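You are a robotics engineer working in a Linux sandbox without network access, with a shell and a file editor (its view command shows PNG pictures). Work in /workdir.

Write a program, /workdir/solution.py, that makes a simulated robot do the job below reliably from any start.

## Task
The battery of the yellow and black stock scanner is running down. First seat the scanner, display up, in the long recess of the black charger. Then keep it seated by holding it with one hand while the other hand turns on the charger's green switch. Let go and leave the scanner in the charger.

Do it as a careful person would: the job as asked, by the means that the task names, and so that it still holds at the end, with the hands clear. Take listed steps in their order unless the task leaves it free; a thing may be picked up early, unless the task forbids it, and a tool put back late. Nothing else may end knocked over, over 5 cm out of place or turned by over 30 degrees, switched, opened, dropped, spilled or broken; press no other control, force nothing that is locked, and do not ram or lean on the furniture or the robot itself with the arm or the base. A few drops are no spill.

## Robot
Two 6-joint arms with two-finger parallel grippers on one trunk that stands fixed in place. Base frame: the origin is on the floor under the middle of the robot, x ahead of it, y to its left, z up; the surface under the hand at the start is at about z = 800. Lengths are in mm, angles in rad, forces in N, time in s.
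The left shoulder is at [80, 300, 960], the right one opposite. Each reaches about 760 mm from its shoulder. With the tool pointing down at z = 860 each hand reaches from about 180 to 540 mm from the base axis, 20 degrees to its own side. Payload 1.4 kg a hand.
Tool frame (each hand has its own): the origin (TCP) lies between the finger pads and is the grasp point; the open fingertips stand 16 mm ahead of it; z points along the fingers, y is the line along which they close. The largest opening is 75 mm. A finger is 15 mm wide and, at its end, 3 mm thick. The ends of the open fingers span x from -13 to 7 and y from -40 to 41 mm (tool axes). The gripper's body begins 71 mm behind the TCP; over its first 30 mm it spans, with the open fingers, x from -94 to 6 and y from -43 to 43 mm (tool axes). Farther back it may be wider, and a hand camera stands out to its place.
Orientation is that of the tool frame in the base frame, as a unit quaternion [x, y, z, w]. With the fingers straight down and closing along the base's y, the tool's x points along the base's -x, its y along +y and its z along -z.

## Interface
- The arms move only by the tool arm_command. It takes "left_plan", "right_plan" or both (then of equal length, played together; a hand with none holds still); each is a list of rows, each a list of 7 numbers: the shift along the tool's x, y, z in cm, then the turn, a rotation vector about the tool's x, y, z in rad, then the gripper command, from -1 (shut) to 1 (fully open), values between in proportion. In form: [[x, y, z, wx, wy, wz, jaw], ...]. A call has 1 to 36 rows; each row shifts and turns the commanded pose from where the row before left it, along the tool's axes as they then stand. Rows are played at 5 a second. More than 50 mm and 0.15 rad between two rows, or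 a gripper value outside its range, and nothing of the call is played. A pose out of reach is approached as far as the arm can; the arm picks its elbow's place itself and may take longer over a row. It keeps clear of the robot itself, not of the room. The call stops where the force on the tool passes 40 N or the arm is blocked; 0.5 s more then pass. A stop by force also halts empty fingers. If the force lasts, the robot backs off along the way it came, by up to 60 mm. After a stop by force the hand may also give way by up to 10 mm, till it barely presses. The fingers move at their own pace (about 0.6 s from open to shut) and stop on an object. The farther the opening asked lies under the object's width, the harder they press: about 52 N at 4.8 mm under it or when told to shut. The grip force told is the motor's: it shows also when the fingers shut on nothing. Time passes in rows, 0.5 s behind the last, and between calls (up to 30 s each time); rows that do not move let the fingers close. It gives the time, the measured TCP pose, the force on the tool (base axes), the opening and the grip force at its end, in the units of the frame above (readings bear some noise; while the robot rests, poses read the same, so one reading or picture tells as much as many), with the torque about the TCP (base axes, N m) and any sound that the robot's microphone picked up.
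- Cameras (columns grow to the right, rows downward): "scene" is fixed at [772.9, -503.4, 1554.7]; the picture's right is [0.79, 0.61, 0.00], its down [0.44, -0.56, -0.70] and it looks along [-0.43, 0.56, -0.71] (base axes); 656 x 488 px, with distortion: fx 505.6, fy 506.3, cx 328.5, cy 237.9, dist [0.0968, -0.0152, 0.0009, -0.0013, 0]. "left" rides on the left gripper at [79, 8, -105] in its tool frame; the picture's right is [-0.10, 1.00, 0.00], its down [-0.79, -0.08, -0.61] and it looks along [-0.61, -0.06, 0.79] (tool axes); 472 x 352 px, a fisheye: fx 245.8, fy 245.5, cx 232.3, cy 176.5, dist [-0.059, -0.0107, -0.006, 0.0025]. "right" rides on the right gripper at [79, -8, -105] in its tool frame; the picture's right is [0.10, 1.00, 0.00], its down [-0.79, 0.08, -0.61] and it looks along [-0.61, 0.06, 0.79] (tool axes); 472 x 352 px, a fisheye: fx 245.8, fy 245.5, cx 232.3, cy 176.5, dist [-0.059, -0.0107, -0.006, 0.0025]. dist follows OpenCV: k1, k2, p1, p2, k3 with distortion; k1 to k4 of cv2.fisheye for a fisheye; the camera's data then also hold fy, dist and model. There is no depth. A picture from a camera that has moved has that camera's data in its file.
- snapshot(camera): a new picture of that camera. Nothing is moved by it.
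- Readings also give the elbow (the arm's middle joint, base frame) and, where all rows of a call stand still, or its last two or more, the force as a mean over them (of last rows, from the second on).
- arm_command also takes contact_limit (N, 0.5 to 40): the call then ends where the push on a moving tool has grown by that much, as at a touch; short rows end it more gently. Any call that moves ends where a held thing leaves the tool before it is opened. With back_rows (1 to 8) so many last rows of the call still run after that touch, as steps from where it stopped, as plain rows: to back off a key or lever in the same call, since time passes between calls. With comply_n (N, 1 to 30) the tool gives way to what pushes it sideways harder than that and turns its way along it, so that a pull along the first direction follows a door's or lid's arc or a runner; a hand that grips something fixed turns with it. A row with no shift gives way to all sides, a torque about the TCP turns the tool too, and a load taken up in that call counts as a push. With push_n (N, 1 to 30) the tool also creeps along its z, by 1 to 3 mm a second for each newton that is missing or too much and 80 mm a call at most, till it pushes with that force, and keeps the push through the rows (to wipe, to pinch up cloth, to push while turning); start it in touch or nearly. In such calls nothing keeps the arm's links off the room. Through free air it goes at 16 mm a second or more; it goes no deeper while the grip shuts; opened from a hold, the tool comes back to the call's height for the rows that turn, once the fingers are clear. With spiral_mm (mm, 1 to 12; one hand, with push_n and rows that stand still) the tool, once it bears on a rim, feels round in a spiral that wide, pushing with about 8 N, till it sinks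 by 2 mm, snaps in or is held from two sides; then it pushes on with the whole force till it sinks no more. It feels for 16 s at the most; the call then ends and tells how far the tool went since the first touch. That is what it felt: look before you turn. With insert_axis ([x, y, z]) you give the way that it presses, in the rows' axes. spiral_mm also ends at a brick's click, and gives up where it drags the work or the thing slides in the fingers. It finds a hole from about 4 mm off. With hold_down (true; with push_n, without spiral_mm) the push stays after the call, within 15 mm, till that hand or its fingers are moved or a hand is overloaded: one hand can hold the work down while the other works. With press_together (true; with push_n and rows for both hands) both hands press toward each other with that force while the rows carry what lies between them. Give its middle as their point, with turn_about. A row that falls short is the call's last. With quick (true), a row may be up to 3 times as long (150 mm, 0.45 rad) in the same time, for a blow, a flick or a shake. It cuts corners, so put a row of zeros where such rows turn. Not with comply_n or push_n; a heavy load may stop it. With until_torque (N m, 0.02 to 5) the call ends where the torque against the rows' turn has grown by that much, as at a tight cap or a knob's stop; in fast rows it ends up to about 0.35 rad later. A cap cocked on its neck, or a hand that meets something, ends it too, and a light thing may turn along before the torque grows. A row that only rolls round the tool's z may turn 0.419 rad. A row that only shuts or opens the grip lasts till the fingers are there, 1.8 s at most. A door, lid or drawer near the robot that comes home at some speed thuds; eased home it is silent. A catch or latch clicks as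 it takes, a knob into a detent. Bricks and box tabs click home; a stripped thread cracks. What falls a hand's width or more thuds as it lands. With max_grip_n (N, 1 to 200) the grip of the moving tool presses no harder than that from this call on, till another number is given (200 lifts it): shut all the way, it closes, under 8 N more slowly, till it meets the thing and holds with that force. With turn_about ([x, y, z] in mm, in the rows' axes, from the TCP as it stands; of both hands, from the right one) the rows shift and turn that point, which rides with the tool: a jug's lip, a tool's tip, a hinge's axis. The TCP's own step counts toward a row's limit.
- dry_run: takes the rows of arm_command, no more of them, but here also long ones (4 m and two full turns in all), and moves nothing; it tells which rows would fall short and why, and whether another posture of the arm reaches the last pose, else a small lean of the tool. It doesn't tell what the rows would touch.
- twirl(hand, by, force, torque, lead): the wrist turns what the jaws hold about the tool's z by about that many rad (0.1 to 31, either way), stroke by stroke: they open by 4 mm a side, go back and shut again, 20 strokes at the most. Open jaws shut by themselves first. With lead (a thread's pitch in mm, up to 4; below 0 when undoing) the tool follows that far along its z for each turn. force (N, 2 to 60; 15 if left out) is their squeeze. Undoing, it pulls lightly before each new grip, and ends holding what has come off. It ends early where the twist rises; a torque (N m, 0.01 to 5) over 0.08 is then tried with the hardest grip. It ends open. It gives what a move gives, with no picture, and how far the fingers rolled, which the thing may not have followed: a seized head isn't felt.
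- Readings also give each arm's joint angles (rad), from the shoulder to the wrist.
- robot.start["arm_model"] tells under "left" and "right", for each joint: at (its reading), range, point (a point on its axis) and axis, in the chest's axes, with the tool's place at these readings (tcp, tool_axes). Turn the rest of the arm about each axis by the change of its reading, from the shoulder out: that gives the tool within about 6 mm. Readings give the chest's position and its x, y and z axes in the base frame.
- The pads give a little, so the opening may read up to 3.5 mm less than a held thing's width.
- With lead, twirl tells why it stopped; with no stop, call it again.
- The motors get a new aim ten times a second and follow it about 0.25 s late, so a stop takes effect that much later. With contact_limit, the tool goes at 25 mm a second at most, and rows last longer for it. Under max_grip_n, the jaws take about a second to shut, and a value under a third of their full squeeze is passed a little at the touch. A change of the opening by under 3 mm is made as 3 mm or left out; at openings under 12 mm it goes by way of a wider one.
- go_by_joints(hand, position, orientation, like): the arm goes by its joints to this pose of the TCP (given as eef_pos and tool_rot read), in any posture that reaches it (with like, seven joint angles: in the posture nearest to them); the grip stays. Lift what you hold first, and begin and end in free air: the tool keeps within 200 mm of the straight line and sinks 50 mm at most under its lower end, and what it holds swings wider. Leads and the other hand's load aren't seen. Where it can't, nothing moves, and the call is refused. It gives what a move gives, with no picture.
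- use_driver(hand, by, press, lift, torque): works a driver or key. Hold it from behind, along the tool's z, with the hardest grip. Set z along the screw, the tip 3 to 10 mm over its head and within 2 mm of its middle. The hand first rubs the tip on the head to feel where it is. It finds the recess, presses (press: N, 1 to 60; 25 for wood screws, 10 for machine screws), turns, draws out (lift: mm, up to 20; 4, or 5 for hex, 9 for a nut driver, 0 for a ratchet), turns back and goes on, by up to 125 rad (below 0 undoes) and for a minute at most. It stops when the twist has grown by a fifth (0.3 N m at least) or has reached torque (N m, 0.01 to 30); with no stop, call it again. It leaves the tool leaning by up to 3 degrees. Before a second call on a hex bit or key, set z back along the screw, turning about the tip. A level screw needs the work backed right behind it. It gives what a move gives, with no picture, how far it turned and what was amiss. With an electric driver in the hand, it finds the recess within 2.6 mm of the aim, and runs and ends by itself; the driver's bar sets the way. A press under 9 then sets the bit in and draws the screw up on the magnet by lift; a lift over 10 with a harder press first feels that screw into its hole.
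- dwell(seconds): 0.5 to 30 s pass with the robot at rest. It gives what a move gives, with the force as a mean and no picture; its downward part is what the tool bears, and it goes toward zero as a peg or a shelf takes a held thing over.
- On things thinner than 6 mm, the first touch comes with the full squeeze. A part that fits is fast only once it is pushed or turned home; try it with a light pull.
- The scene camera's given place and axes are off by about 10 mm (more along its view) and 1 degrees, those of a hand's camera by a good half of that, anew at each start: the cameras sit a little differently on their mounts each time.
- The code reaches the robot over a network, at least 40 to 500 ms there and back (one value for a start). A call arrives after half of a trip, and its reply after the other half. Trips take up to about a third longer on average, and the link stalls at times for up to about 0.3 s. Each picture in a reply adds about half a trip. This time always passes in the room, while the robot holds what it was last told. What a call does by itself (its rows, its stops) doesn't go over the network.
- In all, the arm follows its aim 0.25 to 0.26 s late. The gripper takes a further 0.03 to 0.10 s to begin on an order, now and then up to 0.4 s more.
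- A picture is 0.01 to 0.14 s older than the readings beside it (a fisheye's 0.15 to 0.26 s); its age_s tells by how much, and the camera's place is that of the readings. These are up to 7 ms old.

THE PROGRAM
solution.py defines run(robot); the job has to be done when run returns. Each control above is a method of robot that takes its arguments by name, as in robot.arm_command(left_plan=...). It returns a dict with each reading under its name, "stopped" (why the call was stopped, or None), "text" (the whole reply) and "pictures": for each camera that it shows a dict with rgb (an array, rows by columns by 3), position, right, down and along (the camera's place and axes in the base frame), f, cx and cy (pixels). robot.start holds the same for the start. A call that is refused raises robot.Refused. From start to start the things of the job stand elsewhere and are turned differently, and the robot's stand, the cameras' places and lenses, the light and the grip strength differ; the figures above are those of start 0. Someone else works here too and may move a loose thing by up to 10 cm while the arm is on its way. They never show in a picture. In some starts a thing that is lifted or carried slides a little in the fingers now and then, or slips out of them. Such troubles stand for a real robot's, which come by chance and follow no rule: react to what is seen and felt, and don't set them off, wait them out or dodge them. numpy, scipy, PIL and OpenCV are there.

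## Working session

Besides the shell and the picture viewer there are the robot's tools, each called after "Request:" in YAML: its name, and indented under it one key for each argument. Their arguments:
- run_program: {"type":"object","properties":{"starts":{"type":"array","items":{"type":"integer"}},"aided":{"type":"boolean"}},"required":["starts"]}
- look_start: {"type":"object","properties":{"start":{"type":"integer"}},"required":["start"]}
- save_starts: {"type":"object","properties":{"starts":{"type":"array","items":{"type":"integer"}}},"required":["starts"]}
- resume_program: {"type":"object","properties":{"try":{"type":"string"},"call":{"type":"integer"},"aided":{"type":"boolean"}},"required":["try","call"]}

Start 0 reads:
t: 0.0
left_eef_pos: [306.8, 298.9, 884.8]
left_tool_rot: [0.002, 1.0, -0.003, 0.002]
left_ft_force: [-0.2, 0.2, 0.6]
left_ft_torque: [0.0, 0.01, -0.01]
left_opening: 75.0
left_grasp_force: 0.1
left_joint angles: [0.0, 0.14, 0.0, 2.065, 0.934, 1.564, -0.003]
left_elbow: [117.0, 300.1, 1221.1]
right_eef_pos: [396.5, -299.5, 884.2]
right_tool_rot: [-0.005, 1.0, -0.003, -0.002]
right_ft_force: [-0.4, 0.5, -0.5]
right_ft_torque: [-0.01, 0.01, 0.0]
right_opening: 75.0
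right_grasp_force: 0.2
right_joint angles: [0.005, 0.468, 0.0, 1.63, 1.047, 1.576, -0.005]
right_elbow: [198.8, -298.9, 1196.1]
chest position: [0.0, -0.1, 959.8]
chest axes: [[1.0, 0.0, 0.0], [0.0, 1.0, 0.0], [0.0, 0.0, 1.0]]
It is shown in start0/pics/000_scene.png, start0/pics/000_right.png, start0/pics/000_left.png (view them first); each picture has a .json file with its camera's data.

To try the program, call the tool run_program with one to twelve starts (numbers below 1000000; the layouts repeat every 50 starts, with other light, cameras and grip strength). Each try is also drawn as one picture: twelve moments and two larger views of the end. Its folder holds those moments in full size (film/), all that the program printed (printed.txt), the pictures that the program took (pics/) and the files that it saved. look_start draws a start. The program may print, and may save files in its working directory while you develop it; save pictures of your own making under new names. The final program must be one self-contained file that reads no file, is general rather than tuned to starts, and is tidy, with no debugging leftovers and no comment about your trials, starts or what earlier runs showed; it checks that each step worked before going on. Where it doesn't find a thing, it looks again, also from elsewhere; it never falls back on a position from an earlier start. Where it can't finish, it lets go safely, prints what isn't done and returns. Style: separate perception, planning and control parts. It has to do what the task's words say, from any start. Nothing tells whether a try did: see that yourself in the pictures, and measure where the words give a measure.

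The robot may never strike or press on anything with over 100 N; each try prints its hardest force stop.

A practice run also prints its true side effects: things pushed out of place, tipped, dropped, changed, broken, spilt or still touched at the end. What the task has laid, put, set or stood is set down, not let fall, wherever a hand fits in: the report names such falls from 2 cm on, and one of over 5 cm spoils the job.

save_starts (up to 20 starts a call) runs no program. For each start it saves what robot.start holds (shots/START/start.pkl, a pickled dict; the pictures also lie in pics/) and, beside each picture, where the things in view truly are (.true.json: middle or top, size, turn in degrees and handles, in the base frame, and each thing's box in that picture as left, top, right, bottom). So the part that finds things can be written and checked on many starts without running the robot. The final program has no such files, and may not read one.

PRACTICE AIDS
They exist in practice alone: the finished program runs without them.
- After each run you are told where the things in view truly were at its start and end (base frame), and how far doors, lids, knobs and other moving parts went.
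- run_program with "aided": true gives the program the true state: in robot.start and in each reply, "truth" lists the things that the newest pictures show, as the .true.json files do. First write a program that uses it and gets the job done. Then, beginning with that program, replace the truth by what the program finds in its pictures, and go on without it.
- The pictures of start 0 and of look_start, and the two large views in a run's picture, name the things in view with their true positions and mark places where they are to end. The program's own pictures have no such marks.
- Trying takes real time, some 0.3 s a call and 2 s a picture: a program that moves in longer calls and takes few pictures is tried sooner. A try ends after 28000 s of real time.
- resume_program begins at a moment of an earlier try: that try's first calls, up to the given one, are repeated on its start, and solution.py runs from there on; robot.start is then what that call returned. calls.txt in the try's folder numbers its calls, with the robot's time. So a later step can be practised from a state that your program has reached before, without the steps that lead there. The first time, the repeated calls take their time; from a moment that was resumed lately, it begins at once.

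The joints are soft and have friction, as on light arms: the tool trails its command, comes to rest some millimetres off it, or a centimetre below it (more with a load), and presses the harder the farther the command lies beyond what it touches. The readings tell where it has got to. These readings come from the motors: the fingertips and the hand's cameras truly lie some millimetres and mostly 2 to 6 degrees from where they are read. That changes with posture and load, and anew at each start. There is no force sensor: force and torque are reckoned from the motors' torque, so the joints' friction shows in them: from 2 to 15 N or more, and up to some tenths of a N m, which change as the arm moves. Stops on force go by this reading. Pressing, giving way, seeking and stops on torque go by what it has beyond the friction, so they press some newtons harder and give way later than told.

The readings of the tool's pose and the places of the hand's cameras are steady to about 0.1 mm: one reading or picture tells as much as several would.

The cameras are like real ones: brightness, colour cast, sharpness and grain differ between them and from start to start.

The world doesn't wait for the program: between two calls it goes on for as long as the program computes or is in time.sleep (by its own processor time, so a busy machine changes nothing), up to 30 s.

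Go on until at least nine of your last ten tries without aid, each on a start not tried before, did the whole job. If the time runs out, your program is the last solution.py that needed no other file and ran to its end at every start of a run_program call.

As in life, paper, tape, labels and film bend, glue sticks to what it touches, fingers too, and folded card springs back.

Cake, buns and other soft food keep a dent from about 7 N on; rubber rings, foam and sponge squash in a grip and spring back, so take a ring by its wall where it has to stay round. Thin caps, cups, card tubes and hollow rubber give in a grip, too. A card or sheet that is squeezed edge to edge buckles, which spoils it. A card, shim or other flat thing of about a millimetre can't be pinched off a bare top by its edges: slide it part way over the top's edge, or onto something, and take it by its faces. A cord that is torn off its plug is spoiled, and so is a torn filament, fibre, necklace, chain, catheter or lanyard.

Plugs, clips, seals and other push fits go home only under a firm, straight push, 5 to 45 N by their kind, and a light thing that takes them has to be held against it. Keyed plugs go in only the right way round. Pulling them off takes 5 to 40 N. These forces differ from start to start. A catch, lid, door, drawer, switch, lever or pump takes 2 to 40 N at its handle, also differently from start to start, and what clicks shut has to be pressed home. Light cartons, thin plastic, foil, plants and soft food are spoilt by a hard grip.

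```bash
cd /workdir; ls -laR . | head -50; for f in start0/pics/*.json; do echo $f; cat $f; echo; done; nproc; free -g; python3 -c "import cv2, scipy, numpy; print(cv2.__version__, scipy.__version__, numpy.__version__)"; pip list 2>/dev/null
```

```text
.:
total 16
drwxr-xr-x  4 agent agent 4096 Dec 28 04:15 .
drwxr-xr-x 22 root  root  4096 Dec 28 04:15 ..
drwxr-xr-x  2 agent agent 4096 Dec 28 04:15 pics
drwxr-xr-x  3 agent agent 4096 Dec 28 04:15 start0

./pics:
total 8
drwxr-xr-x 2 agent agent 4096 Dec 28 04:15 .
drwxr-xr-x 4 agent agent 4096 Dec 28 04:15 ..

./start0:
total 12
drwxr-xr-x 3 agent agent 4096 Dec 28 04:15 .
drwxr-xr-x 4 agent agent 4096 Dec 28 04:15 ..
drwxr-xr-x 2 agent agent 4096 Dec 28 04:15 pics

./start0/pics:
total 828
drwxr-xr-x 2 agent agent   4096 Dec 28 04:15 .
drwxr-xr-x 3 agent agent   4096 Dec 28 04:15 ..
-rw-r--r-- 1 agent agent    273 Jan  1  1970 000_left.json
-rw-r--r-- 1 agent agent 228033 Jan  1  1970 000_left.png
-rw-r--r-- 1 agent agent    271 Jan  1  1970 000_right.json
-rw-r--r-- 1 agent agent 173373 Jan  1  1970 000_right.png
-rw-r--r-- 1 agent agent    274 Jan  1  1970 000_scene.json
-rw-r--r-- 1 agent agent 420021 Jan  1  1970 000_scene.png
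start0/pics/000_left.json
{"position": [226.2, 307.1, 988.6], "right": [0.1027, 0.9947, -0.0055], "down": [0.7833, -0.0774, 0.6168], "along": [0.6131, -0.0677, -0.7871], "f": 245.8, "cx": 232.3, "cy": 176.5, "fy": 245.5, "dist": [-0.059, -0.0107, -0.006, 0.0025], "model": "fisheye", "age_s": 0.202}
start0/pics/000_right.json
{"position": [318.2, -307.5, 988.6], "right": [-0.1065, 0.9943, -0.0049], "down": [0.7873, 0.0874, 0.6105], "along": [0.6074, 0.0611, -0.792], "f": 245.8, "cx": 232.3, "cy": 176.5, "fy": 245.5, "dist": [-0.059, -0.0107, -0.006, 0.0025], "model": "fisheye", "age_s": 0.22}
start0/pics/000_scene.json
{"position": [772.9, -503.4, 1554.7], "right": [0.7911, 0.6117, 0.0], "down": [0.4356, -0.5633, -0.702], "along": [-0.4295, 0.5554, -0.7121], "f": 505.6, "cx": 328.5, "cy": 237.9, "fy": 506.3, "dist": [0.0968, -0.0152, 0.0009, -0.0013, 0], "model": "radial", "age_s": 0.101}
2
               total        used        free      shared  buff/cache   available
Mem:               3           0           3           0           0           3
Swap:              0           0           0
4.12.0 1.16.1 2.3.5
```

View /workdir/start0/pics/000_scene.png

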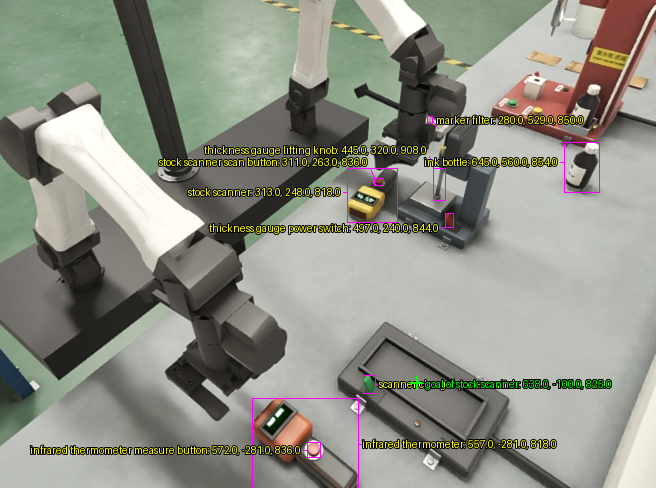

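View /workdir/start0/pics/000_right.png

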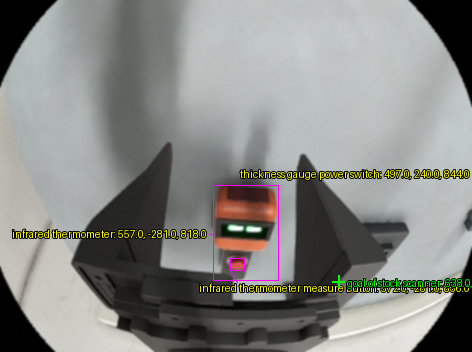

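View /workdir/start0/pics/000_left.png

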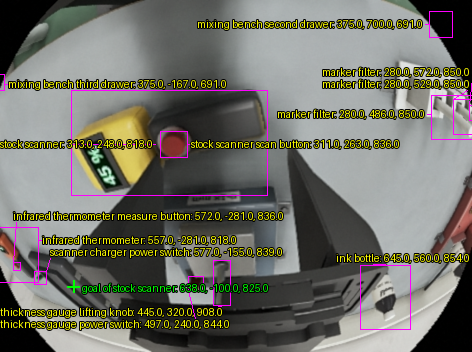

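Request:
save_starts:
  starts: [0,1,2,3,4,5,6,7,8,9,10,11,12,13,14,15,16,17,18,19]

```text
shots/0: start.pkl, pics/000_scene.true.json, pics/000_right.true.json, pics/000_left.true.json
shots/1: start.pkl, pics/000_scene.true.json, pics/000_right.true.json, pics/000_left.true.json
shots/2: start.pkl, pics/000_scene.true.json, pics/000_right.true.json, pics/000_left.true.json
shots/3: start.pkl, pics/000_scene.true.json, pics/000_right.true.json, pics/000_left.true.json
shots/4: start.pkl, pics/000_scene.true.json, pics/000_right.true.json, pics/000_left.true.json
shots/5: start.pkl, pics/000_scene.true.json, pics/000_right.true.json, pics/000_left.true.json
shots/6: start.pkl, pics/000_scene.true.json, pics/000_right.true.json, pics/000_left.true.json
shots/7: start.pkl, pics/000_scene.true.json, pics/000_right.true.json, pics/000_left.true.json
shots/8: start.pkl, pics/000_scene.true.json, pics/000_right.true.json, pics/000_left.true.json
shots/9: start.pkl, pics/000_scene.true.json, pics/000_right.true.json, pics/000_left.true.json
shots/10: start.pkl, pics/000_scene.true.json, pics/000_right.true.json, pics/000_left.true.json
shots/11: start.pkl, pics/000_scene.true.json, pics/000_right.true.json, pics/000_left.true.json
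shots/12: start.pkl, pics/000_scene.true.json, pics/000_right.true.json, pics/000_left.true.json
shots/13: start.pkl, pics/000_scene.true.json, pics/000_right.true.json, pics/000_left.true.json
shots/14: start.pkl, pics/000_scene.true.json, pics/000_right.true.json, pics/000_left.true.json
shots/15: start.pkl, pics/000_scene.true.json, pics/000_right.true.json, pics/000_left.true.json
shots/16: start.pkl, pics/000_scene.true.json, pics/000_right.true.json, pics/000_left.true.json
shots/17: start.pkl, pics/000_scene.true.json, pics/000_right.true.json, pics/000_left.true.json
shots/18: start.pkl, pics/000_scene.true.json, pics/000_right.true.json, pics/000_left.true.json
shots/19: start.pkl, pics/000_scene.true.json, pics/000_right.true.json, pics/000_left.true.json
```

```bash
cd /workdir; ls shots/0 shots/0/pics; cat shots/0/pics/000_scene.true.json; python3 -c "
import pickle,pprint
s=pickle.load(open('shots/0/start.pkl','rb'))
for k,v in s.items():
    if k=='pictures':
        for c,p in v.items(): print(c,{a:(b if a!='rgb' else b.shape) for a,b in p.items()})
    else: print(k, v)
"
```

```text
shots/0:
pics
start.pkl

shots/0/pics:
000_left.json
000_left.png
000_left.true.json
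000_right.json
000_right.png
000_right.true.json
000_scene.json
000_scene.png
000_scene.true.json
{"time_s": 0.0, "things": [{"name": "stock scanner", "centre": [313.0, 248.0, 818.0], "size": [60.0, 165.0, 36.0], "yaw": -172.0, "tilt": 0, "foot_top_z": [800.0, 836.0], "box": [347, 168, 397, 222]}, {"name": "scanner cradle", "top": [638.0, -100.0, 825.0], "size": [66.0, 174.0], "yaw": -90.0}, {"name": "scanner charger power switch", "centre": [577.0, -155.0, 839.0], "handles": [[574.0, -155.0, 846.0]], "moves": "turns", "axis": [0.0, 1.0, 0.0], "pivot": [585.0, -155.0, 825.0], "now": -0.0, "shut_open": [0.0, 56.0], "box": [363, 375, 375, 393]}, {"name": "stock scanner scan button", "centre": [311.0, 263.0, 836.0], "handles": [[311.0, 263.0, 841.0]], "moves": "slides", "axis": [0.0, 0.0, -1.0], "now": -0.0, "shut_open": [0.0, 4.0], "box": [374, 178, 383, 185]}, {"name": "thickness gauge lifting knob", "centre": [445.0, 320.0, 908.0], "handles": [[445.0, 345.0, 915.0]], "moves": "slides", "axis": [0.0, 0.0, 1.0], "now": -0.0, "shut_open": [0.0, 18.0], "box": [433, 168, 445, 200]}, {"name": "infrared thermometer", "centre": [557.0, -281.0, 818.0], "size": [60.0, 165.0, 36.0], "yaw": 90.0, "tilt": 0, "foot_top_z": [800.0, 836.0], "box": [252, 398, 358, 489]}, {"name": "infrared thermometer measure button", "centre": [572.0, -281.0, 836.0], "handles": [[572.0, -281.0, 841.0]], "moves": "slides", "axis": [0.0, 0.0, -1.0], "now": -0.0, "shut_open": [0.0, 4.0], "box": [307, 442, 320, 457]}, {"name": "marker filter", "centre": [280.0, 486.0, 850.0], "size": [10.0, 10.0, 85.0], "yaw": 90.0, "tilt": 0, "foot_top_z": [808.0, 893.0]}, {"name": "thickness gauge power switch", "centre": [497.0, 240.0, 844.0], "handles": [[494.0, 240.0, 851.0]], "moves": "turns", "axis": [0.0, 1.0, 0.0],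 "pivot": [505.0, 240.0, 830.0], "now": -0.0, "shut_open": [0.0, 56.0], "box": [445, 213, 453, 227]}, {"name": "marker filter", "centre": [280.0, 529.0, 850.0], "size": [10.0, 10.0, 85.0], "yaw": 90.0, "tilt": 0, "foot_top_z": [808.0, 893.0], "box": [427, 116, 432, 123]}, {"name": "mixing bench third drawer", "centre": [375.0, -167.0, 691.0], "handles": [[173.0, -167.0, 710.0]], "moves": "slides", "axis": [-1.0, 0.0, 0.0], "now": 0.0, "shut_open": [0.0, 330.0]}, {"name": "marker filter", "centre": [280.0, 572.0, 850.0], "size": [10.0, 10.0, 85.0], "yaw": 90.0, "tilt": 0, "foot_top_z": [808.0, 893.0]}, {"name": "ink bottle", "centre": [645.0, 560.0, 854.0], "size": [46.0, 46.0, 108.0], "yaw": -99.0, "tilt": 0, "foot_top_z": [800.0, 908.0], "box": [564, 142, 599, 192]}, {"name": "mixing bench second drawer", "centre": [375.0, 700.0, 691.0], "handles": [[173.0, 700.0, 710.0]], "moves": "slides", "axis": [-1.0, 0.0, 0.0], "now": 0.0, "shut_open": [0.0, 330.0]}]}stopped None
text t: 0.0
left_eef_pos: [306.8, 298.9, 884.8]
left_tool_rot: [0.002, 1.0, -0.003, 0.002]
left_ft_force: [-0.2, 0.2, 0.6]
left_ft_torque: [0.0, 0.01, -0.01]
left_opening: 75.0
left_grasp_force: 0.1
left_joint angles: [0.0, 0.14, 0.0, 2.065, 0.934, 1.564, -0.003]
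left_elbow: [117.0, 300.1, 1221.1]
right_eef_pos: [396.5, -299.5, 884.2]
right_tool_rot: [-0.005, 1.0, -0.003, -0.002]
right_ft_force: [-0.4, 0.5, -0.5]
right_ft_torque: [-0.01, 0.01, 0.0]
right_opening: 75.0
right_grasp_force: 0.2
right_joint angles: [0.005, 0.468, 0.0, 1.63, 1.047, 1.576, -0.005]
right_elbow: [198.8, -298.9, 1196.1]
chest position: [0.0, -0.1, 959.8]
chest axes: [[1.0, 0.0, 0.0], [0.0, 1.0, 0.0], [0.0, 0.0, 1.0]]
t 0.0
left_eef_pos [306.8, 298.9, 884.8]
left_tool_rot [0.002, 1.0, -0.003, 0.002]
left_ft_force [-0.2, 0.2, 0.6]
left_ft_torque [0.0, 0.01, -0.01]
left_opening 75.0
left_grasp_force 0.1
left_joint angles [0.0, 0.14, 0.0, 2.065, 0.934, 1.564, -0.003]
left_elbow [117.0, 300.1, 1221.1]
right_eef_pos [396.5, -299.5, 884.2]
right_tool_rot [-0.005, 1.0, -0.003, -0.002]
right_ft_force [-0.4, 0.5, -0.5]
right_ft_torque [-0.01, 0.01, 0.0]
right_opening 75.0
right_grasp_force 0.2
right_joint angles [0.005, 0.468, 0.0, 1.63, 1.047, 1.576, -0.005]
right_elbow [198.8, -298.9, 1196.1]
chest position [0.0, -0.1, 959.8]
chest axes [[1.0, 0.0, 0.0], [0.0, 1.0, 0.0], [0.0, 0.0, 1.0]]
scene {'position': array([ 772.9, -503.4, 1554.7]), 'right': array([0.7911, 0.6117, 0.    ]), 'down': array([ 0.4356, -0.5633, -0.702 ]), 'along': array([-0.4295,  0.5554, -0.7121]), 'f': 505.6, 'cx': 328.5, 'cy': 237.9, 'fy': 506.3, 'dist': array([ 0.0968, -0.0152,  0.0009, -0.0013,  0.    ]), 'model': 'radial', 'age_s': 0.101, 'rgb': (488, 656, 3)}
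right {'position': array([ 318.2, -307.5,  988.6]), 'right': array([-0.1065,  0.9943, -0.0049]), 'down': array([0.7873, 0.0874, 0.6105]), 'along': array([ 0.6074,  0.0611, -0.792 ]), 'f': 245.8, 'cx': 232.3, 'cy': 176.5, 'fy': 245.5, 'dist': array([-0.059 , -0.0107, -0.006 ,  0.0025]), 'model': 'fisheye', 'age_s': 0.22, 'rgb': (352, 472, 3)}
left {'position': array([226.2, 307.1, 988.6]), 'right': array([ 0.1027,  0.9947, -0.0055]), 'down': array([ 0.7833, -0.0774,  0.6168]), 'along': array([ 0.6131, -0.0677, -0.7871]), 'f': 245.8, 'cx': 232.3, 'cy': 176.5, 'fy': 245.5, 'dist': array([-0.059 , -0.0107, -0.006 ,  0.0025]), 'model': 'fisheye', 'age_s': 0.202, 'rgb': (352, 472, 3)}
arm_model {'left': {'at': [0.00017, 0.13893, 0.0, 2.0642, 0.93375, 1.56364, -0.00384], 'range': [[-2.58309, 3.01942], [-1.53589, 2.05949], [0.0, 0.0], [0.03491, 3.05433], [-1.53589, 1.53589], [0.03491, 3.10669], [-2.05949, 2.05949]], 'point': [[60.0, 300.0, -40.9], [80.0, 300.0, 0.0], [80.0, 300.0, 0.0], [116.6, 300.0, 261.5], [349.7, 299.9, 165.1], [389.5, 299.9, 91.3], [350.2, 299.7, 55.8]], 'axis': [[0.0, 0.0, -1.0], [0.0003, 1.0, 0.0], [0.0, 0.0, 0.0], [0.0003, 1.0, 0.0], [0.0003, 1.0, 0.0], [1.0, -0.0003, 0.0048], [-0.0048, 0.0071, 1.0]], 'slides': [False, False, False, False, False, False, False], 'tcp': [306.8, 298.9, -75.4], 'tool_axes': [[-1.0, 0.0041, -0.0048], [0.0041, 1.0, -0.0071], [0.0048, -0.0071, -1.0]]}, 'right': {'at': [0.00524, 0.46827, 0.0, 1.62926, 1.04667, 1.57656, -0.00506], 'range': [[-2.58309, 3.01942], [-1.53589, 2.05949], [0.0, 0.0], [0.03491, 3.05433], [-1.53589, 1.53589], [0.03491, 3.10669], [-2.05949, 2.05949]], 'point': [[60.0, -300.0, -40.9], [80.0, -299.9, 0.0], [80.0, -299.9, 0.0], [199.1, -299.3, 235.6], [441.1, -298.0, 164.3], [480.4, -297.8, 90.2], [440.8, -298.2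, 55.0]], 'axis': [[0.0, 0.0, 1.0], [-0.0052, 1.0, 0.0], [0.0, 0.0, 0.0], [-0.0052, 1.0, 0.0], [-0.0052, 1.0, 0.0], [-1.0, -0.0052, 0.0026], [-0.0026, -0.0059, -1.0]], 'slides': [False, False, False, False, False, False, False], 'tcp': [396.5, -299.5, -75.9], 'tool_axes': [[-0.9999, -0.0102, 0.0026], [-0.0102, 0.9999, -0.0058], [-0.0026, -0.0059, -1.0]]}}
```

Request:
save_starts:
  starts: [20,21,22,23,24,25,26,27,28,29,30,31,32,33,34,35,36,37,38,39]

```text
shots/20: start.pkl, pics/000_scene.true.json, pics/000_right.true.json, pics/000_left.true.json
shots/21: start.pkl, pics/000_scene.true.json, pics/000_right.true.json, pics/000_left.true.json
shots/22: start.pkl, pics/000_scene.true.json, pics/000_right.true.json, pics/000_left.true.json
shots/23: start.pkl, pics/000_scene.true.json, pics/000_right.true.json, pics/000_left.true.json
shots/24: start.pkl, pics/000_scene.true.json, pics/000_right.true.json, pics/000_left.true.json
shots/25: start.pkl, pics/000_scene.true.json, pics/000_right.true.json, pics/000_left.true.json
shots/26: start.pkl, pics/000_scene.true.json, pics/000_right.true.json, pics/000_left.true.json
shots/27: start.pkl, pics/000_scene.true.json, pics/000_right.true.json, pics/000_left.true.json
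shots/28: start.pkl, pics/000_scene.true.json, pics/000_right.true.json, pics/000_left.true.json
shots/29: start.pkl, pics/000_scene.true.json, pics/000_right.true.json, pics/000_left.true.json
shots/30: start.pkl, pics/000_scene.true.json, pics/000_right.true.json, pics/000_left.true.json
shots/31: start.pkl, pics/000_scene.true.json, pics/000_right.true.json, pics/000_left.true.json
shots/32: start.pkl, pics/000_scene.true.json, pics/000_right.true.json, pics/000_left.true.json
shots/33: start.pkl, pics/000_scene.true.json, pics/000_right.true.json, pics/000_left.true.json
shots/34: start.pkl, pics/000_scene.true.json, pics/000_right.true.json, pics/000_left.true.json
shots/35: start.pkl, pics/000_scene.true.json, pics/000_right.true.json, pics/000_left.true.json
shots/36: start.pkl, pics/000_scene.true.json, pics/000_right.true.json, pics/000_left.true.json
shots/37: start.pkl, pics/000_scene.true.json, pics/000_right.true.json, pics/000_left.true.json
shots/38: start.pkl, pics/000_scene.true.json, pics/000_right.true.json, pics/000_left.true.json
shots/39: start.pkl, pics/000_scene.true.json, pics/000_right.true.json, pics/000_left.true.json
```

Request:
save_starts:
  starts: [40,41,42,43,44,45,46,47,48,49]

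```text
shots/40: start.pkl, pics/000_scene.true.json, pics/000_right.true.json, pics/000_left.true.json
shots/41: start.pkl, pics/000_scene.true.json, pics/000_right.true.json, pics/000_left.true.json
shots/42: start.pkl, pics/000_scene.true.json, pics/000_right.true.json, pics/000_left.true.json
shots/43: start.pkl, pics/000_scene.true.json, pics/000_right.true.json, pics/000_left.true.json
shots/44: start.pkl, pics/000_scene.true.json, pics/000_right.true.json, pics/000_left.true.json
shots/45: start.pkl, pics/000_scene.true.json, pics/000_right.true.json, pics/000_left.true.json
shots/46: start.pkl, pics/000_scene.true.json, pics/000_right.true.json, pics/000_left.true.json
shots/47: start.pkl, pics/000_scene.true.json, pics/000_right.true.json, pics/000_left.true.json
shots/48: start.pkl, pics/000_scene.true.json, pics/000_right.true.json, pics/000_left.true.json
shots/49: start.pkl, pics/000_scene.true.json, pics/000_right.true.json, pics/000_left.true.json
```

```bash
cd /workdir; mkdir -p dev view; cat > dev/common.py <<'E'
import json,pickle,glob,numpy as np,cv2
def truth(s):
    out={}
    for c in ('scene','left','right'):
        for t in json.load(open(f'/workdir/shots/{s}/pics/000_{c}.true.json'))['things']:
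            out.setdefault(t['name'],t)
    return out
def start(s): return pickle.load(open(f'/workdir/shots/{s}/start.pkl','rb'))
def montage(ims,n,path,scale=1):
    ims=[cv2.resize(i,None,fx=scale,fy=scale,interpolation=cv2.INTER_AREA if scale<1 else cv2.INTER_CUBIC) if scale!=1 else i for i in ims]
    h=max(i.shape[0] for i in ims); w=max(i.shape[1] for i in ims)
    r=(len(ims)+n-1)//n
    M=np.zeros((h*r,w*n,3),np.uint8)
    for k,i in enumerate(ims):
        M[k//n*h:k//n*h+i.shape[0],k%n*w:k%n*w+i.shape[1]]=i
    cv2.imwrite(path,M[:,:,::-1])
def label(im,t):
    im=np.ascontiguousarray(im).copy(); cv2.putText(im,str(t),(4,20),0,0.7,(255,0,255),2); return im
E
cd dev; python3 -c "
from common import *
for s in range(50):
    T=truth(s);S=start(s)
    a=T.get('stock scanner',{});b=T.get('scanner cradle',{});c=T.get('scanner charger power switch',{})
    print(s,a.get('centre'),a.get('yaw'),a.get('size'),'|',b.get('top'),b.get('yaw'),b.get('size'),'|',c.get('pivot'),c.get('axis'),c.get('handles'),'|',np.round(S['scene']['position'] if 'scene' in S else 0))
print(set(k for s in range(50) for k in truth(s)))
for k in range(0,50,9):
    montage([label(start(s)['scene']['rgb'],s) for s in range(k,min(50,k+9))],3,f'../view/m{k}.png')
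"
```

```text
0 [313.0, 248.0, 818.0] -172.0 [60.0, 165.0, 36.0] | [638.0, -100.0, 825.0] -90.0 [66.0, 174.0] | [585.0, -155.0, 825.0] [0.0, 1.0, 0.0] [[574.0, -155.0, 846.0]] | 0
1 [341.0, 87.0, 818.0] -167.0 [60.0, 165.0, 36.0] | [688.0, 50.0, 825.0] -90.0 [66.0, 174.0] | [635.0, -5.0, 825.0] [0.0, 1.0, 0.0] [[624.0, -5.0, 846.0]] | 0
2 [313.0, -8.0, 818.0] -112.0 [60.0, 165.0, 36.0] | [638.0, 0.0, 825.0] -90.0 [66.0, 174.0] | [585.0, -55.0, 825.0] [0.0, 1.0, 0.0] [[574.0, -55.0, 846.0]] | 0
3 [305.0, 197.0, 818.0] 140.0 [60.0, 165.0, 36.0] | [638.0, 50.0, 825.0] -90.0 [66.0, 174.0] | [585.0, -5.0, 825.0] [0.0, 1.0, 0.0] [[574.0, -5.0, 846.0]] | 0
4 [533.0, 209.0, 818.0] -112.0 [60.0, 165.0, 36.0] | [638.0, 0.0, 825.0] -90.0 [66.0, 174.0] | [585.0, -55.0, 825.0] [0.0, 1.0, 0.0] [[574.0, -55.0, 846.0]] | 0
5 [329.0, 105.0, 818.0] 78.0 [60.0, 165.0, 36.0] | [688.0, 50.0, 825.0] -90.0 [66.0, 174.0] | [635.0, -5.0, 825.0] [0.0, 1.0, 0.0] [[624.0, -5.0, 846.0]] | 0
6 [386.0, 85.0, 818.0] -164.0 [60.0, 165.0, 36.0] | [688.0, 50.0, 825.0] -90.0 [66.0, 174.0] | [635.0, -5.0, 825.0] [0.0, 1.0, 0.0] [[624.0, -5.0, 846.0]] | 0
7 [416.0, 150.0, 818.0] 21.0 [60.0, 165.0, 36.0] | [688.0, 0.0, 825.0] -90.0 [66.0, 174.0] | [635.0, -55.0, 825.0] [0.0, 1.0, 0.0] [[624.0, -55.0, 846.0]] | 0
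8 [408.0, 117.0, 818.0] 78.0 [60.0, 165.0, 36.0] | [638.0, 50.0, 825.0] -90.0 [66.0, 174.0] | [585.0, -5.0, 825.0] [0.0, 1.0, 0.0] [[574.0, -5.0, 846.0]] | 0
9 [380.0, 108.0, 818.0] -176.0 [60.0, 165.0, 36.0] | [638.0, 0.0, 825.0] -90.0 [66.0, 174.0] | [585.0, -55.0, 825.0] [0.0, 1.0, 0.0] [[574.0, -55.0, 846.0]] | 0
10 [314.0, 61.0, 818.0] 160.0 [60.0, 165.0, 36.0] | [688.0, -50.0, 825.0] -90.0 [66.0, 174.0] | [635.0, -105.0, 825.0] [0.0, 1.0, 0.0] [[624.0, -105.0, 846.0]] | 0
11 [437.0, 73.0, 818.0] -139.0 [60.0, 165.0, 36.0] | [638.0, 0.0, 825.0] -90.0 [66.0, 174.0] | [585.0, -55.0, 825.0] [0.0, 1.0, 0.0] [[574.0, -55.0, 846.0]] | 0
12 [306.0, -40.0, 818.0] -58.0 [60.0, 165.0, 36.0] | [638.0, 0.0, 825.0] -90.0 [66.0, 174.0] | [585.0, -55.0, 825.0] [0.0, 1.0, 0.0] [[574.0, -55.0, 846.0]] | 0
13 [322.0, 123.0, 818.0] 17.0 [60.0, 165.0, 36.0] | [638.0, -100.0, 825.0] -90.0 [66.0, 174.0] | [585.0, -155.0, 825.0] [0.0, 1.0, 0.0] [[574.0, -155.0, 846.0]] | 0
14 [525.0, 102.0, 818.0] -141.0 [60.0, 165.0, 36.0] | [688.0, -50.0, 825.0] -90.0 [66.0, 174.0] | [635.0, -105.0, 825.0] [0.0, 1.0, 0.0] [[624.0, -105.0, 846.0]] | 0
15 [335.0, 112.0, 818.0] -49.0 [60.0, 165.0, 36.0] | [638.0, -100.0, 825.0] -90.0 [66.0, 174.0] | [585.0, -155.0, 825.0] [0.0, 1.0, 0.0] [[574.0, -155.0, 846.0]] | 0
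16 [527.0, 92.0, 818.0] 170.0 [60.0, 165.0, 36.0] | [638.0, -100.0, 825.0] -90.0 [66.0, 174.0] | [585.0, -155.0, 825.0] [0.0, 1.0, 0.0] [[574.0, -155.0, 846.0]] | 0
17 [359.0, 161.0, 818.0] 82.0 [60.0, 165.0, 36.0] | [688.0, -50.0, 825.0] -90.0 [66.0, 174.0] | [635.0, -105.0, 825.0] [0.0, 1.0, 0.0] [[624.0, -105.0, 846.0]] | 0
18 [484.0, 143.0, 818.0] 116.0 [60.0, 165.0, 36.0] | [638.0, -100.0, 825.0] -90.0 [66.0, 174.0] | [585.0, -155.0, 825.0] [0.0, 1.0, 0.0] [[574.0, -155.0, 846.0]] | 0
19 [411.0, 137.0, 818.0] -116.0 [60.0, 165.0, 36.0] | [638.0, 50.0, 825.0] -90.0 [66.0, 174.0] | [585.0, -5.0, 825.0] [0.0, 1.0, 0.0] [[574.0, -5.0, 846.0]] | 0
20 [352.0, 195.0, 818.0] 38.0 [60.0, 165.0, 36.0] | [688.0, 0.0, 825.0] -90.0 [66.0, 174.0] | [635.0, -55.0, 825.0] [0.0, 1.0, 0.0] [[624.0, -55.0, 846.0]] | 0
21 [354.0, 89.0, 818.0] -36.0 [60.0, 165.0, 36.0] | [638.0, 50.0, 825.0] -90.0 [66.0, 174.0] | [585.0, -5.0, 825.0] [0.0, 1.0, 0.0] [[574.0, -5.0, 846.0]] | 0
22 [286.0, 151.0, 818.0] 70.0 [60.0, 165.0, 36.0] | [638.0, 0.0, 825.0] -90.0 [66.0, 174.0] | [585.0, -55.0, 825.0] [0.0, 1.0, 0.0] [[574.0, -55.0, 846.0]] | 0
23 [590.0, 205.0, 818.0] 18.0 [60.0, 165.0, 36.0] | [688.0, 0.0, 825.0] -90.0 [66.0, 174.0] | [635.0, -55.0, 825.0] [0.0, 1.0, 0.0] [[624.0, -55.0, 846.0]] | 0
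24 [395.0, 235.0, 818.0] -170.0 [60.0, 165.0, 36.0] | [638.0, 0.0, 825.0] -90.0 [66.0, 174.0] | [585.0, -55.0, 825.0] [0.0, 1.0, 0.0] [[574.0, -55.0, 846.0]] | 0
25 [323.0, 208.0, 818.0] -114.0 [60.0, 165.0, 36.0] | [688.0, 0.0, 825.0] -90.0 [66.0, 174.0] | [635.0, -55.0, 825.0] [0.0, 1.0, 0.0] [[624.0, -55.0, 846.0]] | 0
26 [293.0, 163.0, 818.0] -26.0 [60.0, 165.0, 36.0] | [638.0, -100.0, 825.0] -90.0 [66.0, 174.0] | [585.0, -155.0, 825.0] [0.0, 1.0, 0.0] [[574.0, -155.0, 846.0]] | 0
27 [328.0, 19.0, 818.0] 40.0 [60.0, 165.0, 36.0] | [688.0, 50.0, 825.0] -90.0 [66.0, 174.0] | [635.0, -5.0, 825.0] [0.0, 1.0, 0.0] [[624.0, -5.0, 846.0]] | 0
28 [398.0, 164.0, 818.0] 42.0 [60.0, 165.0, 36.0] | [638.0, 0.0, 825.0] -90.0 [66.0, 174.0] | [585.0, -55.0, 825.0] [0.0, 1.0, 0.0] [[574.0, -55.0, 846.0]] | 0
29 [380.0, 163.0, 818.0] -58.0 [60.0, 165.0, 36.0] | [638.0, 0.0, 825.0] -90.0 [66.0, 174.0] | [585.0, -55.0, 825.0] [0.0, 1.0, 0.0] [[574.0, -55.0, 846.0]] | 0
30 [369.0, 62.0, 818.0] -98.0 [60.0, 165.0, 36.0] | [688.0, -50.0, 825.0] -90.0 [66.0, 174.0] | [635.0, -105.0, 825.0] [0.0, 1.0, 0.0] [[624.0, -105.0, 846.0]] | 0
31 [370.0, -1.0, 818.0] -34.0 [60.0, 165.0, 36.0] | [638.0, 0.0, 825.0] -90.0 [66.0, 174.0] | [585.0, -55.0, 825.0] [0.0, 1.0, 0.0] [[574.0, -55.0, 846.0]] | 0
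32 [460.0, 90.0, 818.0] -135.0 [60.0, 165.0, 36.0] | [688.0, 0.0, 825.0] -90.0 [66.0, 174.0] | [635.0, -55.0, 825.0] [0.0, 1.0, 0.0] [[624.0, -55.0, 846.0]] | 0
33 [402.0, 33.0, 818.0] 101.0 [60.0, 165.0, 36.0] | [638.0, -50.0, 825.0] -90.0 [66.0, 174.0] | [585.0, -105.0, 825.0] [0.0, 1.0, 0.0] [[574.0, -105.0, 846.0]] | 0
34 [367.0, 32.0, 818.0] -85.0 [60.0, 165.0, 36.0] | [638.0, 0.0, 825.0] -90.0 [66.0, 174.0] | [585.0, -55.0, 825.0] [0.0, 1.0, 0.0] [[574.0, -55.0, 846.0]] | 0
35 [579.0, 106.0, 818.0] -30.0 [60.0, 165.0, 36.0] | [688.0, -50.0, 825.0] -90.0 [66.0, 174.0] | [635.0, -105.0, 825.0] [0.0, 1.0, 0.0] [[624.0, -105.0, 846.0]] | 0
36 [437.0, 191.0, 818.0] -162.0 [60.0, 165.0, 36.0] | [688.0, 50.0, 825.0] -90.0 [66.0, 174.0] | [635.0, -5.0, 825.0] [0.0, 1.0, 0.0] [[624.0, -5.0, 846.0]] | 0
37 [517.0, 200.0, 818.0] 163.0 [60.0, 165.0, 36.0] | [638.0, 50.0, 825.0] -90.0 [66.0, 174.0] | [585.0, -5.0, 825.0] [0.0, 1.0, 0.0] [[574.0, -5.0, 846.0]] | 0
38 [545.0, 227.0, 818.0] 103.0 [60.0, 165.0, 36.0] | [638.0, -50.0, 825.0] -90.0 [66.0, 174.0] | [585.0, -105.0, 825.0] [0.0, 1.0, 0.0] [[574.0, -105.0, 846.0]] | 0
39 [380.0, 107.0, 818.0] 155.0 [60.0, 165.0, 36.0] | [638.0, 50.0, 825.0] -90.0 [66.0, 174.0] | [585.0, -5.0, 825.0] [0.0, 1.0, 0.0] [[574.0, -5.0, 846.0]] | 0
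40 [344.0, 149.0, 818.0] 52.0 [60.0, 165.0, 36.0] | [638.0, -50.0, 825.0] -90.0 [66.0, 174.0] | [585.0, -105.0, 825.0] [0.0, 1.0, 0.0] [[574.0, -105.0, 846.0]] | 0
41 [369.0, 67.0, 818.0] 141.0 [60.0, 165.0, 36.0] | [688.0, 50.0, 825.0] -90.0 [66.0, 174.0] | [635.0, -5.0, 825.0] [0.0, 1.0, 0.0] [[624.0, -5.0, 846.0]] | 0
42 [426.0, 196.0, 818.0] 172.0 [60.0, 165.0, 36.0] | [638.0, 0.0, 825.0] -90.0 [66.0, 174.0] | [585.0, -55.0, 825.0] [0.0, 1.0, 0.0] [[574.0, -55.0, 846.0]] | 0
43 [425.0, 95.0, 818.0] 127.0 [60.0, 165.0, 36.0] | [638.0, 50.0, 825.0] -90.0 [66.0, 174.0] | [585.0, -5.0, 825.0] [0.0, 1.0, 0.0] [[574.0, -5.0, 846.0]] | 0
44 [402.0, 85.0, 818.0] 169.0 [60.0, 165.0, 36.0] | [688.0, 50.0, 825.0] -90.0 [66.0, 174.0] | [635.0, -5.0, 825.0] [0.0, 1.0, 0.0] [[624.0, -5.0, 846.0]] | 0
45 [450.0, 27.0, 818.0] 142.0 [60.0, 165.0, 36.0] | [638.0, 0.0, 825.0] -90.0 [66.0, 174.0] | [585.0, -55.0, 825.0] [0.0, 1.0, 0.0] [[574.0, -55.0, 846.0]] | 0
46 [403.0, 138.0, 818.0] -5.0 [60.0, 165.0, 36.0] | [638.0, 0.0, 825.0] -90.0 [66.0, 174.0] | [585.0, -55.0, 825.0] [0.0, 1.0, 0.0] [[574.0, -55.0, 846.0]] | 0
47 [289.0, 214.0, 818.0] -45.0 [60.0, 165.0, 36.0] | [638.0, 0.0, 825.0] -90.0 [66.0, 174.0] | [585.0, -55.0, 825.0] [0.0, 1.0, 0.0] [[574.0, -55.0, 846.0]] | 0
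48 [410.0, 171.0, 818.0] -48.0 [60.0, 165.0, 36.0] | [638.0, 0.0, 825.0] -90.0 [66.0, 174.0] | [585.0, -55.0, 825.0] [0.0, 1.0, 0.0] [[574.0, -55.0, 846.0]] | 0
49 [265.0, 140.0, 818.0] 155.0 [60.0, 165.0, 36.0] | [638.0, -100.0, 825.0] -90.0 [66.0, 174.0] | [585.0, -155.0, 825.0] [0.0, 1.0, 0.0] [[574.0, -155.0, 846.0]] | 0
{'infrared thermometer measure button', 'mixing bench second drawer', 'stock scanner', 'stock scanner scan button', 'thickness gauge lifting knob', 'marker filter', 'mixing bench third drawer', 'ink bottle', 'scanner cradle', 'infrared thermometer', 'scanner charger power switch', 'thickness gauge power switch', 'thickness gauge zero button'}Traceback (most recent call last):
  File "<string>", line 9, in <module>
    montage([label(start(s)['scene']['rgb'],s) for s in range(k,min(50,k+9))],3,f'../view/m{k}.png')
                   ~~~~~~~~^^^^^^^^^
KeyError: 'scene'
```

```bash
cd /workdir/dev; python3 -c "
from common import *
for s in range(0,50):
    S=start(s)
    print(s,np.round(S['pictures']['scene']['position']),np.round(S['pictures']['scene']['along'],2),round(S['pictures']['scene']['f']),S['left_eef_pos'],S['right_eef_pos'],S['chest position'])
for k in range(0,50,9):
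    montage([label(start(s)['pictures']['scene']['rgb'],s) for s in range(k,min(50,k+9))],3,f'../view/m{k}.png')
"
```

```text
0 [ 773. -503. 1555.] [-0.43  0.56 -0.71] 506 [306.8, 298.9, 884.8] [396.5, -299.5, 884.2] [0.0, -0.1, 959.8]
1 [ 116. -424. 1638.] [ 0.32  0.6  -0.74] 653 [398.5, 300.9, 885.3] [397.1, -301.7, 884.0] [-0.1, -0.1, 960.2]
2 [ 478.  585. 1566.] [-0.12 -0.73 -0.67] 653 [304.6, 300.2, 885.0] [398.4, -300.0, 884.4] [0.1, 0.1, 960.0]
3 [ 739. -566. 1490.] [-0.35  0.72 -0.6 ] 653 [398.2, 300.9, 885.0] [394.4, -303.3, 884.3] [-0.0, 0.0, 959.9]
4 [ 620. -695. 1416.] [-0.18  0.84 -0.51] 653 [307.0, 300.1, 885.8] [399.0, -302.8, 884.4] [-0.0, -0.0, 960.1]
5 [ 810. -492. 1564.] [-0.4   0.6  -0.69] 653 [397.7, 299.5, 885.2] [397.4, -301.6, 884.1] [0.1, 0.2, 960.0]
6 [ 229. -496. 1598.] [ 0.19  0.57 -0.8 ] 582 [394.5, 300.4, 889.7] [397.5, -300.0, 883.0] [0.0, 0.0, 959.9]
7 [ 463. -514. 1616.] [-0.01  0.68 -0.74] 653 [398.6, 298.1, 885.7] [398.5, -299.0, 884.4] [0.2, -0.1, 959.8]
8 [ 796. -488. 1499.] [-0.41  0.64 -0.65] 653 [397.7, 300.6, 885.0] [397.2, -300.4, 884.3] [0.1, 0.0, 960.0]
9 [ 808.  552. 1418.] [-0.49 -0.68 -0.55] 653 [309.1, 299.9, 886.5] [398.6, -302.9, 885.2] [-0.1, -0.1, 960.0]
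10 [ 587.  549. 1630.] [-0.23 -0.66 -0.71] 637 [302.6, 298.3, 890.6] [396.1, -299.6, 884.2] [-0.0, -0.1, 960.0]
11 [ 206.  398. 1648.] [ 0.27 -0.51 -0.82] 653 [305.4, 298.4, 886.0] [396.7, -299.4, 884.3] [-0.1, -0.0, 959.9]
12 [ 801.  448. 1556.] [-0.45 -0.55 -0.7 ] 653 [306.1, 300.3, 885.6] [398.5, -298.5, 884.9] [0.1, -0.1, 960.0]
13 [ 762.  324. 1686.] [-0.45 -0.37 -0.81] 653 [302.0, 299.8, 889.9] [397.2, -299.9, 884.9] [0.0, -0.1, 960.0]
14 [ 797. -546. 1570.] [-0.35  0.6  -0.72] 653 [308.3, 300.0, 885.6] [399.6, -299.7, 884.8] [0.2, 0.0, 959.9]
15 [ 802. -488. 1545.] [-0.45  0.53 -0.72] 532 [305.9, 300.3, 884.6] [397.4, -299.5, 884.3] [-0.0, 0.1, 960.1]
16 [ 209.  502. 1580.] [ 0.23 -0.6  -0.76] 468 [305.7, 300.6, 884.5] [397.1, -302.8, 884.4] [0.0, 0.0, 960.3]
17 [ 472. -589. 1595.] [-0.04  0.71 -0.7 ] 653 [306.5, 297.9, 885.2] [398.9, -299.1, 884.6] [-0.0, -0.1, 960.0]
18 [ 503. -496. 1640.] [-0.07  0.6  -0.8 ] 653 [308.3, 299.3, 884.4] [399.8, -302.5, 884.5] [-0.0, 0.1, 960.1]
19 [ 740. -547. 1464.] [-0.34  0.72 -0.61] 653 [396.5, 300.2, 884.2] [396.6, -300.5, 884.1] [-0.0, 0.1, 960.0]
20 [ 239. -470. 1672.] [ 0.15  0.53 -0.84] 577 [396.9, 297.5, 884.2] [397.1, -302.1, 884.2] [-0.0, -0.1, 960.0]
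21 [ 788. -577. 1410.] [-0.41  0.72 -0.56] 653 [398.1, 299.5, 886.3] [394.3, -299.5, 884.8] [0.1, -0.0, 959.9]
22 [ 158.  572. 1576.] [ 0.18 -0.66 -0.73] 556 [305.9, 299.9, 884.9] [394.0, -299.7, 884.5] [0.0, -0.1, 960.1]
23 [ 201. -489. 1534.] [ 0.33  0.59 -0.74] 503 [396.8, 300.7, 885.3] [397.5, -302.7, 884.4] [-0.0, 0.0, 960.0]
24 [ 667. -568. 1519.] [-0.26  0.72 -0.64] 653 [306.9, 300.1, 885.1] [397.1, -302.9, 884.3] [-0.1, -0.1, 960.0]
25 [ 115. -372. 1687.] [ 0.31  0.56 -0.77] 653 [397.2, 300.0, 884.9] [396.9, -302.2, 884.2] [-0.1, 0.2, 959.9]
26 [ 794. -510. 1544.] [-0.44  0.56 -0.7 ] 524 [306.1, 301.0, 884.9] [398.1, -303.0, 884.6] [0.0, 0.0, 960.0]
27 [ 216. -442. 1688.] [ 0.15  0.48 -0.86] 618 [397.4, 300.4, 885.7] [397.0, -303.0, 884.4] [-0.0, -0.1, 960.0]
28 [ 538. -640. 1452.] [-0.11  0.82 -0.56] 653 [306.8, 300.0, 884.6] [397.0, -301.9, 884.0] [0.0, 0.2, 960.0]
29 [ 599. -483. 1606.] [-0.19  0.63 -0.75] 653 [302.9, 300.7, 891.9] [397.2, -302.3, 884.5] [0.1, 0.1, 960.0]
30 [ 690. -544. 1569.] [-0.26  0.63 -0.73] 653 [306.0, 298.2, 884.5] [397.3, -300.2, 884.2] [-0.1, -0.1, 960.0]
31 [ 785.  440. 1556.] [-0.43 -0.55 -0.71] 653 [304.2, 300.2, 885.7] [397.1, -302.2, 884.2] [0.1, 0.1, 960.2]
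32 [ 866. -546. 1419.] [-0.48  0.65 -0.59] 653 [398.9, 302.8, 885.6] [397.8, -299.4, 884.5] [0.0, 0.0, 960.0]
33 [ 799. -363. 1609.] [-0.44  0.4  -0.8 ] 557 [305.6, 302.4, 885.4] [398.9, -300.6, 884.6] [-0.0, 0.1, 960.0]
34 [ 305.  532. 1578.] [ 0.1  -0.72 -0.69] 653 [304.9, 301.9, 888.2] [399.5, -301.3, 884.8] [0.2, -0.0, 960.0]
35 [ 344.  565. 1591.] [ 0.17 -0.68 -0.71] 653 [305.1, 298.2, 887.5] [396.2, -299.5, 884.4] [0.1, 0.0, 959.9]
36 [ 202. -502. 1539.] [ 0.24  0.61 -0.75] 545 [399.1, 300.4, 884.9] [396.5, -302.1, 884.3] [0.1, -0.0, 960.0]
37 [ 743.  573. 1468.] [-0.36 -0.67 -0.65] 594 [397.1, 300.0, 885.3] [397.8, -299.6, 884.5] [-0.0, -0.0, 959.9]
38 [ 166. -382. 1645.] [ 0.37  0.55 -0.75] 653 [308.0, 302.5, 885.3] [396.9, -299.8, 884.6] [0.0, -0.0, 960.0]
39 [ 134. -423. 1609.] [ 0.31  0.62 -0.72] 653 [397.8, 299.4, 885.1] [397.3, -302.8, 884.4] [-0.1, -0.2, 960.0]
40 [ 110. -410. 1650.] [ 0.3   0.57 -0.76] 653 [303.7, 303.6, 887.8] [394.6, -300.6, 884.2] [-0.1, 0.1, 960.0]
41 [ 797. -405. 1622.] [-0.39  0.5  -0.77] 653 [397.8, 301.6, 885.2] [398.3, -299.4, 884.3] [-0.0, 0.1, 960.0]
42 [ 212. -467. 1599.] [ 0.21  0.56 -0.8 ] 558 [307.8, 302.9, 885.5] [397.7, -298.8, 884.3] [-0.0, 0.2, 960.0]
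43 [ 741. -554. 1454.] [-0.34  0.72 -0.6 ] 653 [396.3, 303.3, 886.1] [396.9, -299.2, 884.4] [0.0, 0.1, 959.9]
44 [ 162. -428. 1613.] [ 0.26  0.52 -0.82] 579 [396.8, 299.6, 885.0] [396.9, -299.5, 884.2] [-0.1, 0.0, 960.1]
45 [ 334. -516. 1599.] [ 0.11  0.65 -0.75] 653 [305.5, 301.2, 884.6] [396.6, -299.9, 884.1] [0.1, -0.2, 960.0]
46 [ 729. -526. 1517.] [-0.34  0.66 -0.67] 653 [307.0, 297.6, 885.4] [397.9, -299.9, 884.4] [0.0, 0.1, 960.0]
47 [  74. -472. 1623.] [ 0.27  0.57 -0.78] 625 [306.6, 302.1, 885.1] [399.1, -299.9, 884.7] [0.1, -0.0, 960.0]
48 [ 787. -529. 1486.] [-0.41  0.65 -0.64] 653 [306.5, 300.1, 885.1] [398.4, -299.9, 884.5] [-0.3, 0.1, 960.1]
49 [ 120.  849. 1833.] [ 0.15 -0.7  -0.7 ] 653 [305.0, 299.8, 885.2] [397.2, -300.3, 884.6] [-0.0, -0.0, 959.9]
```

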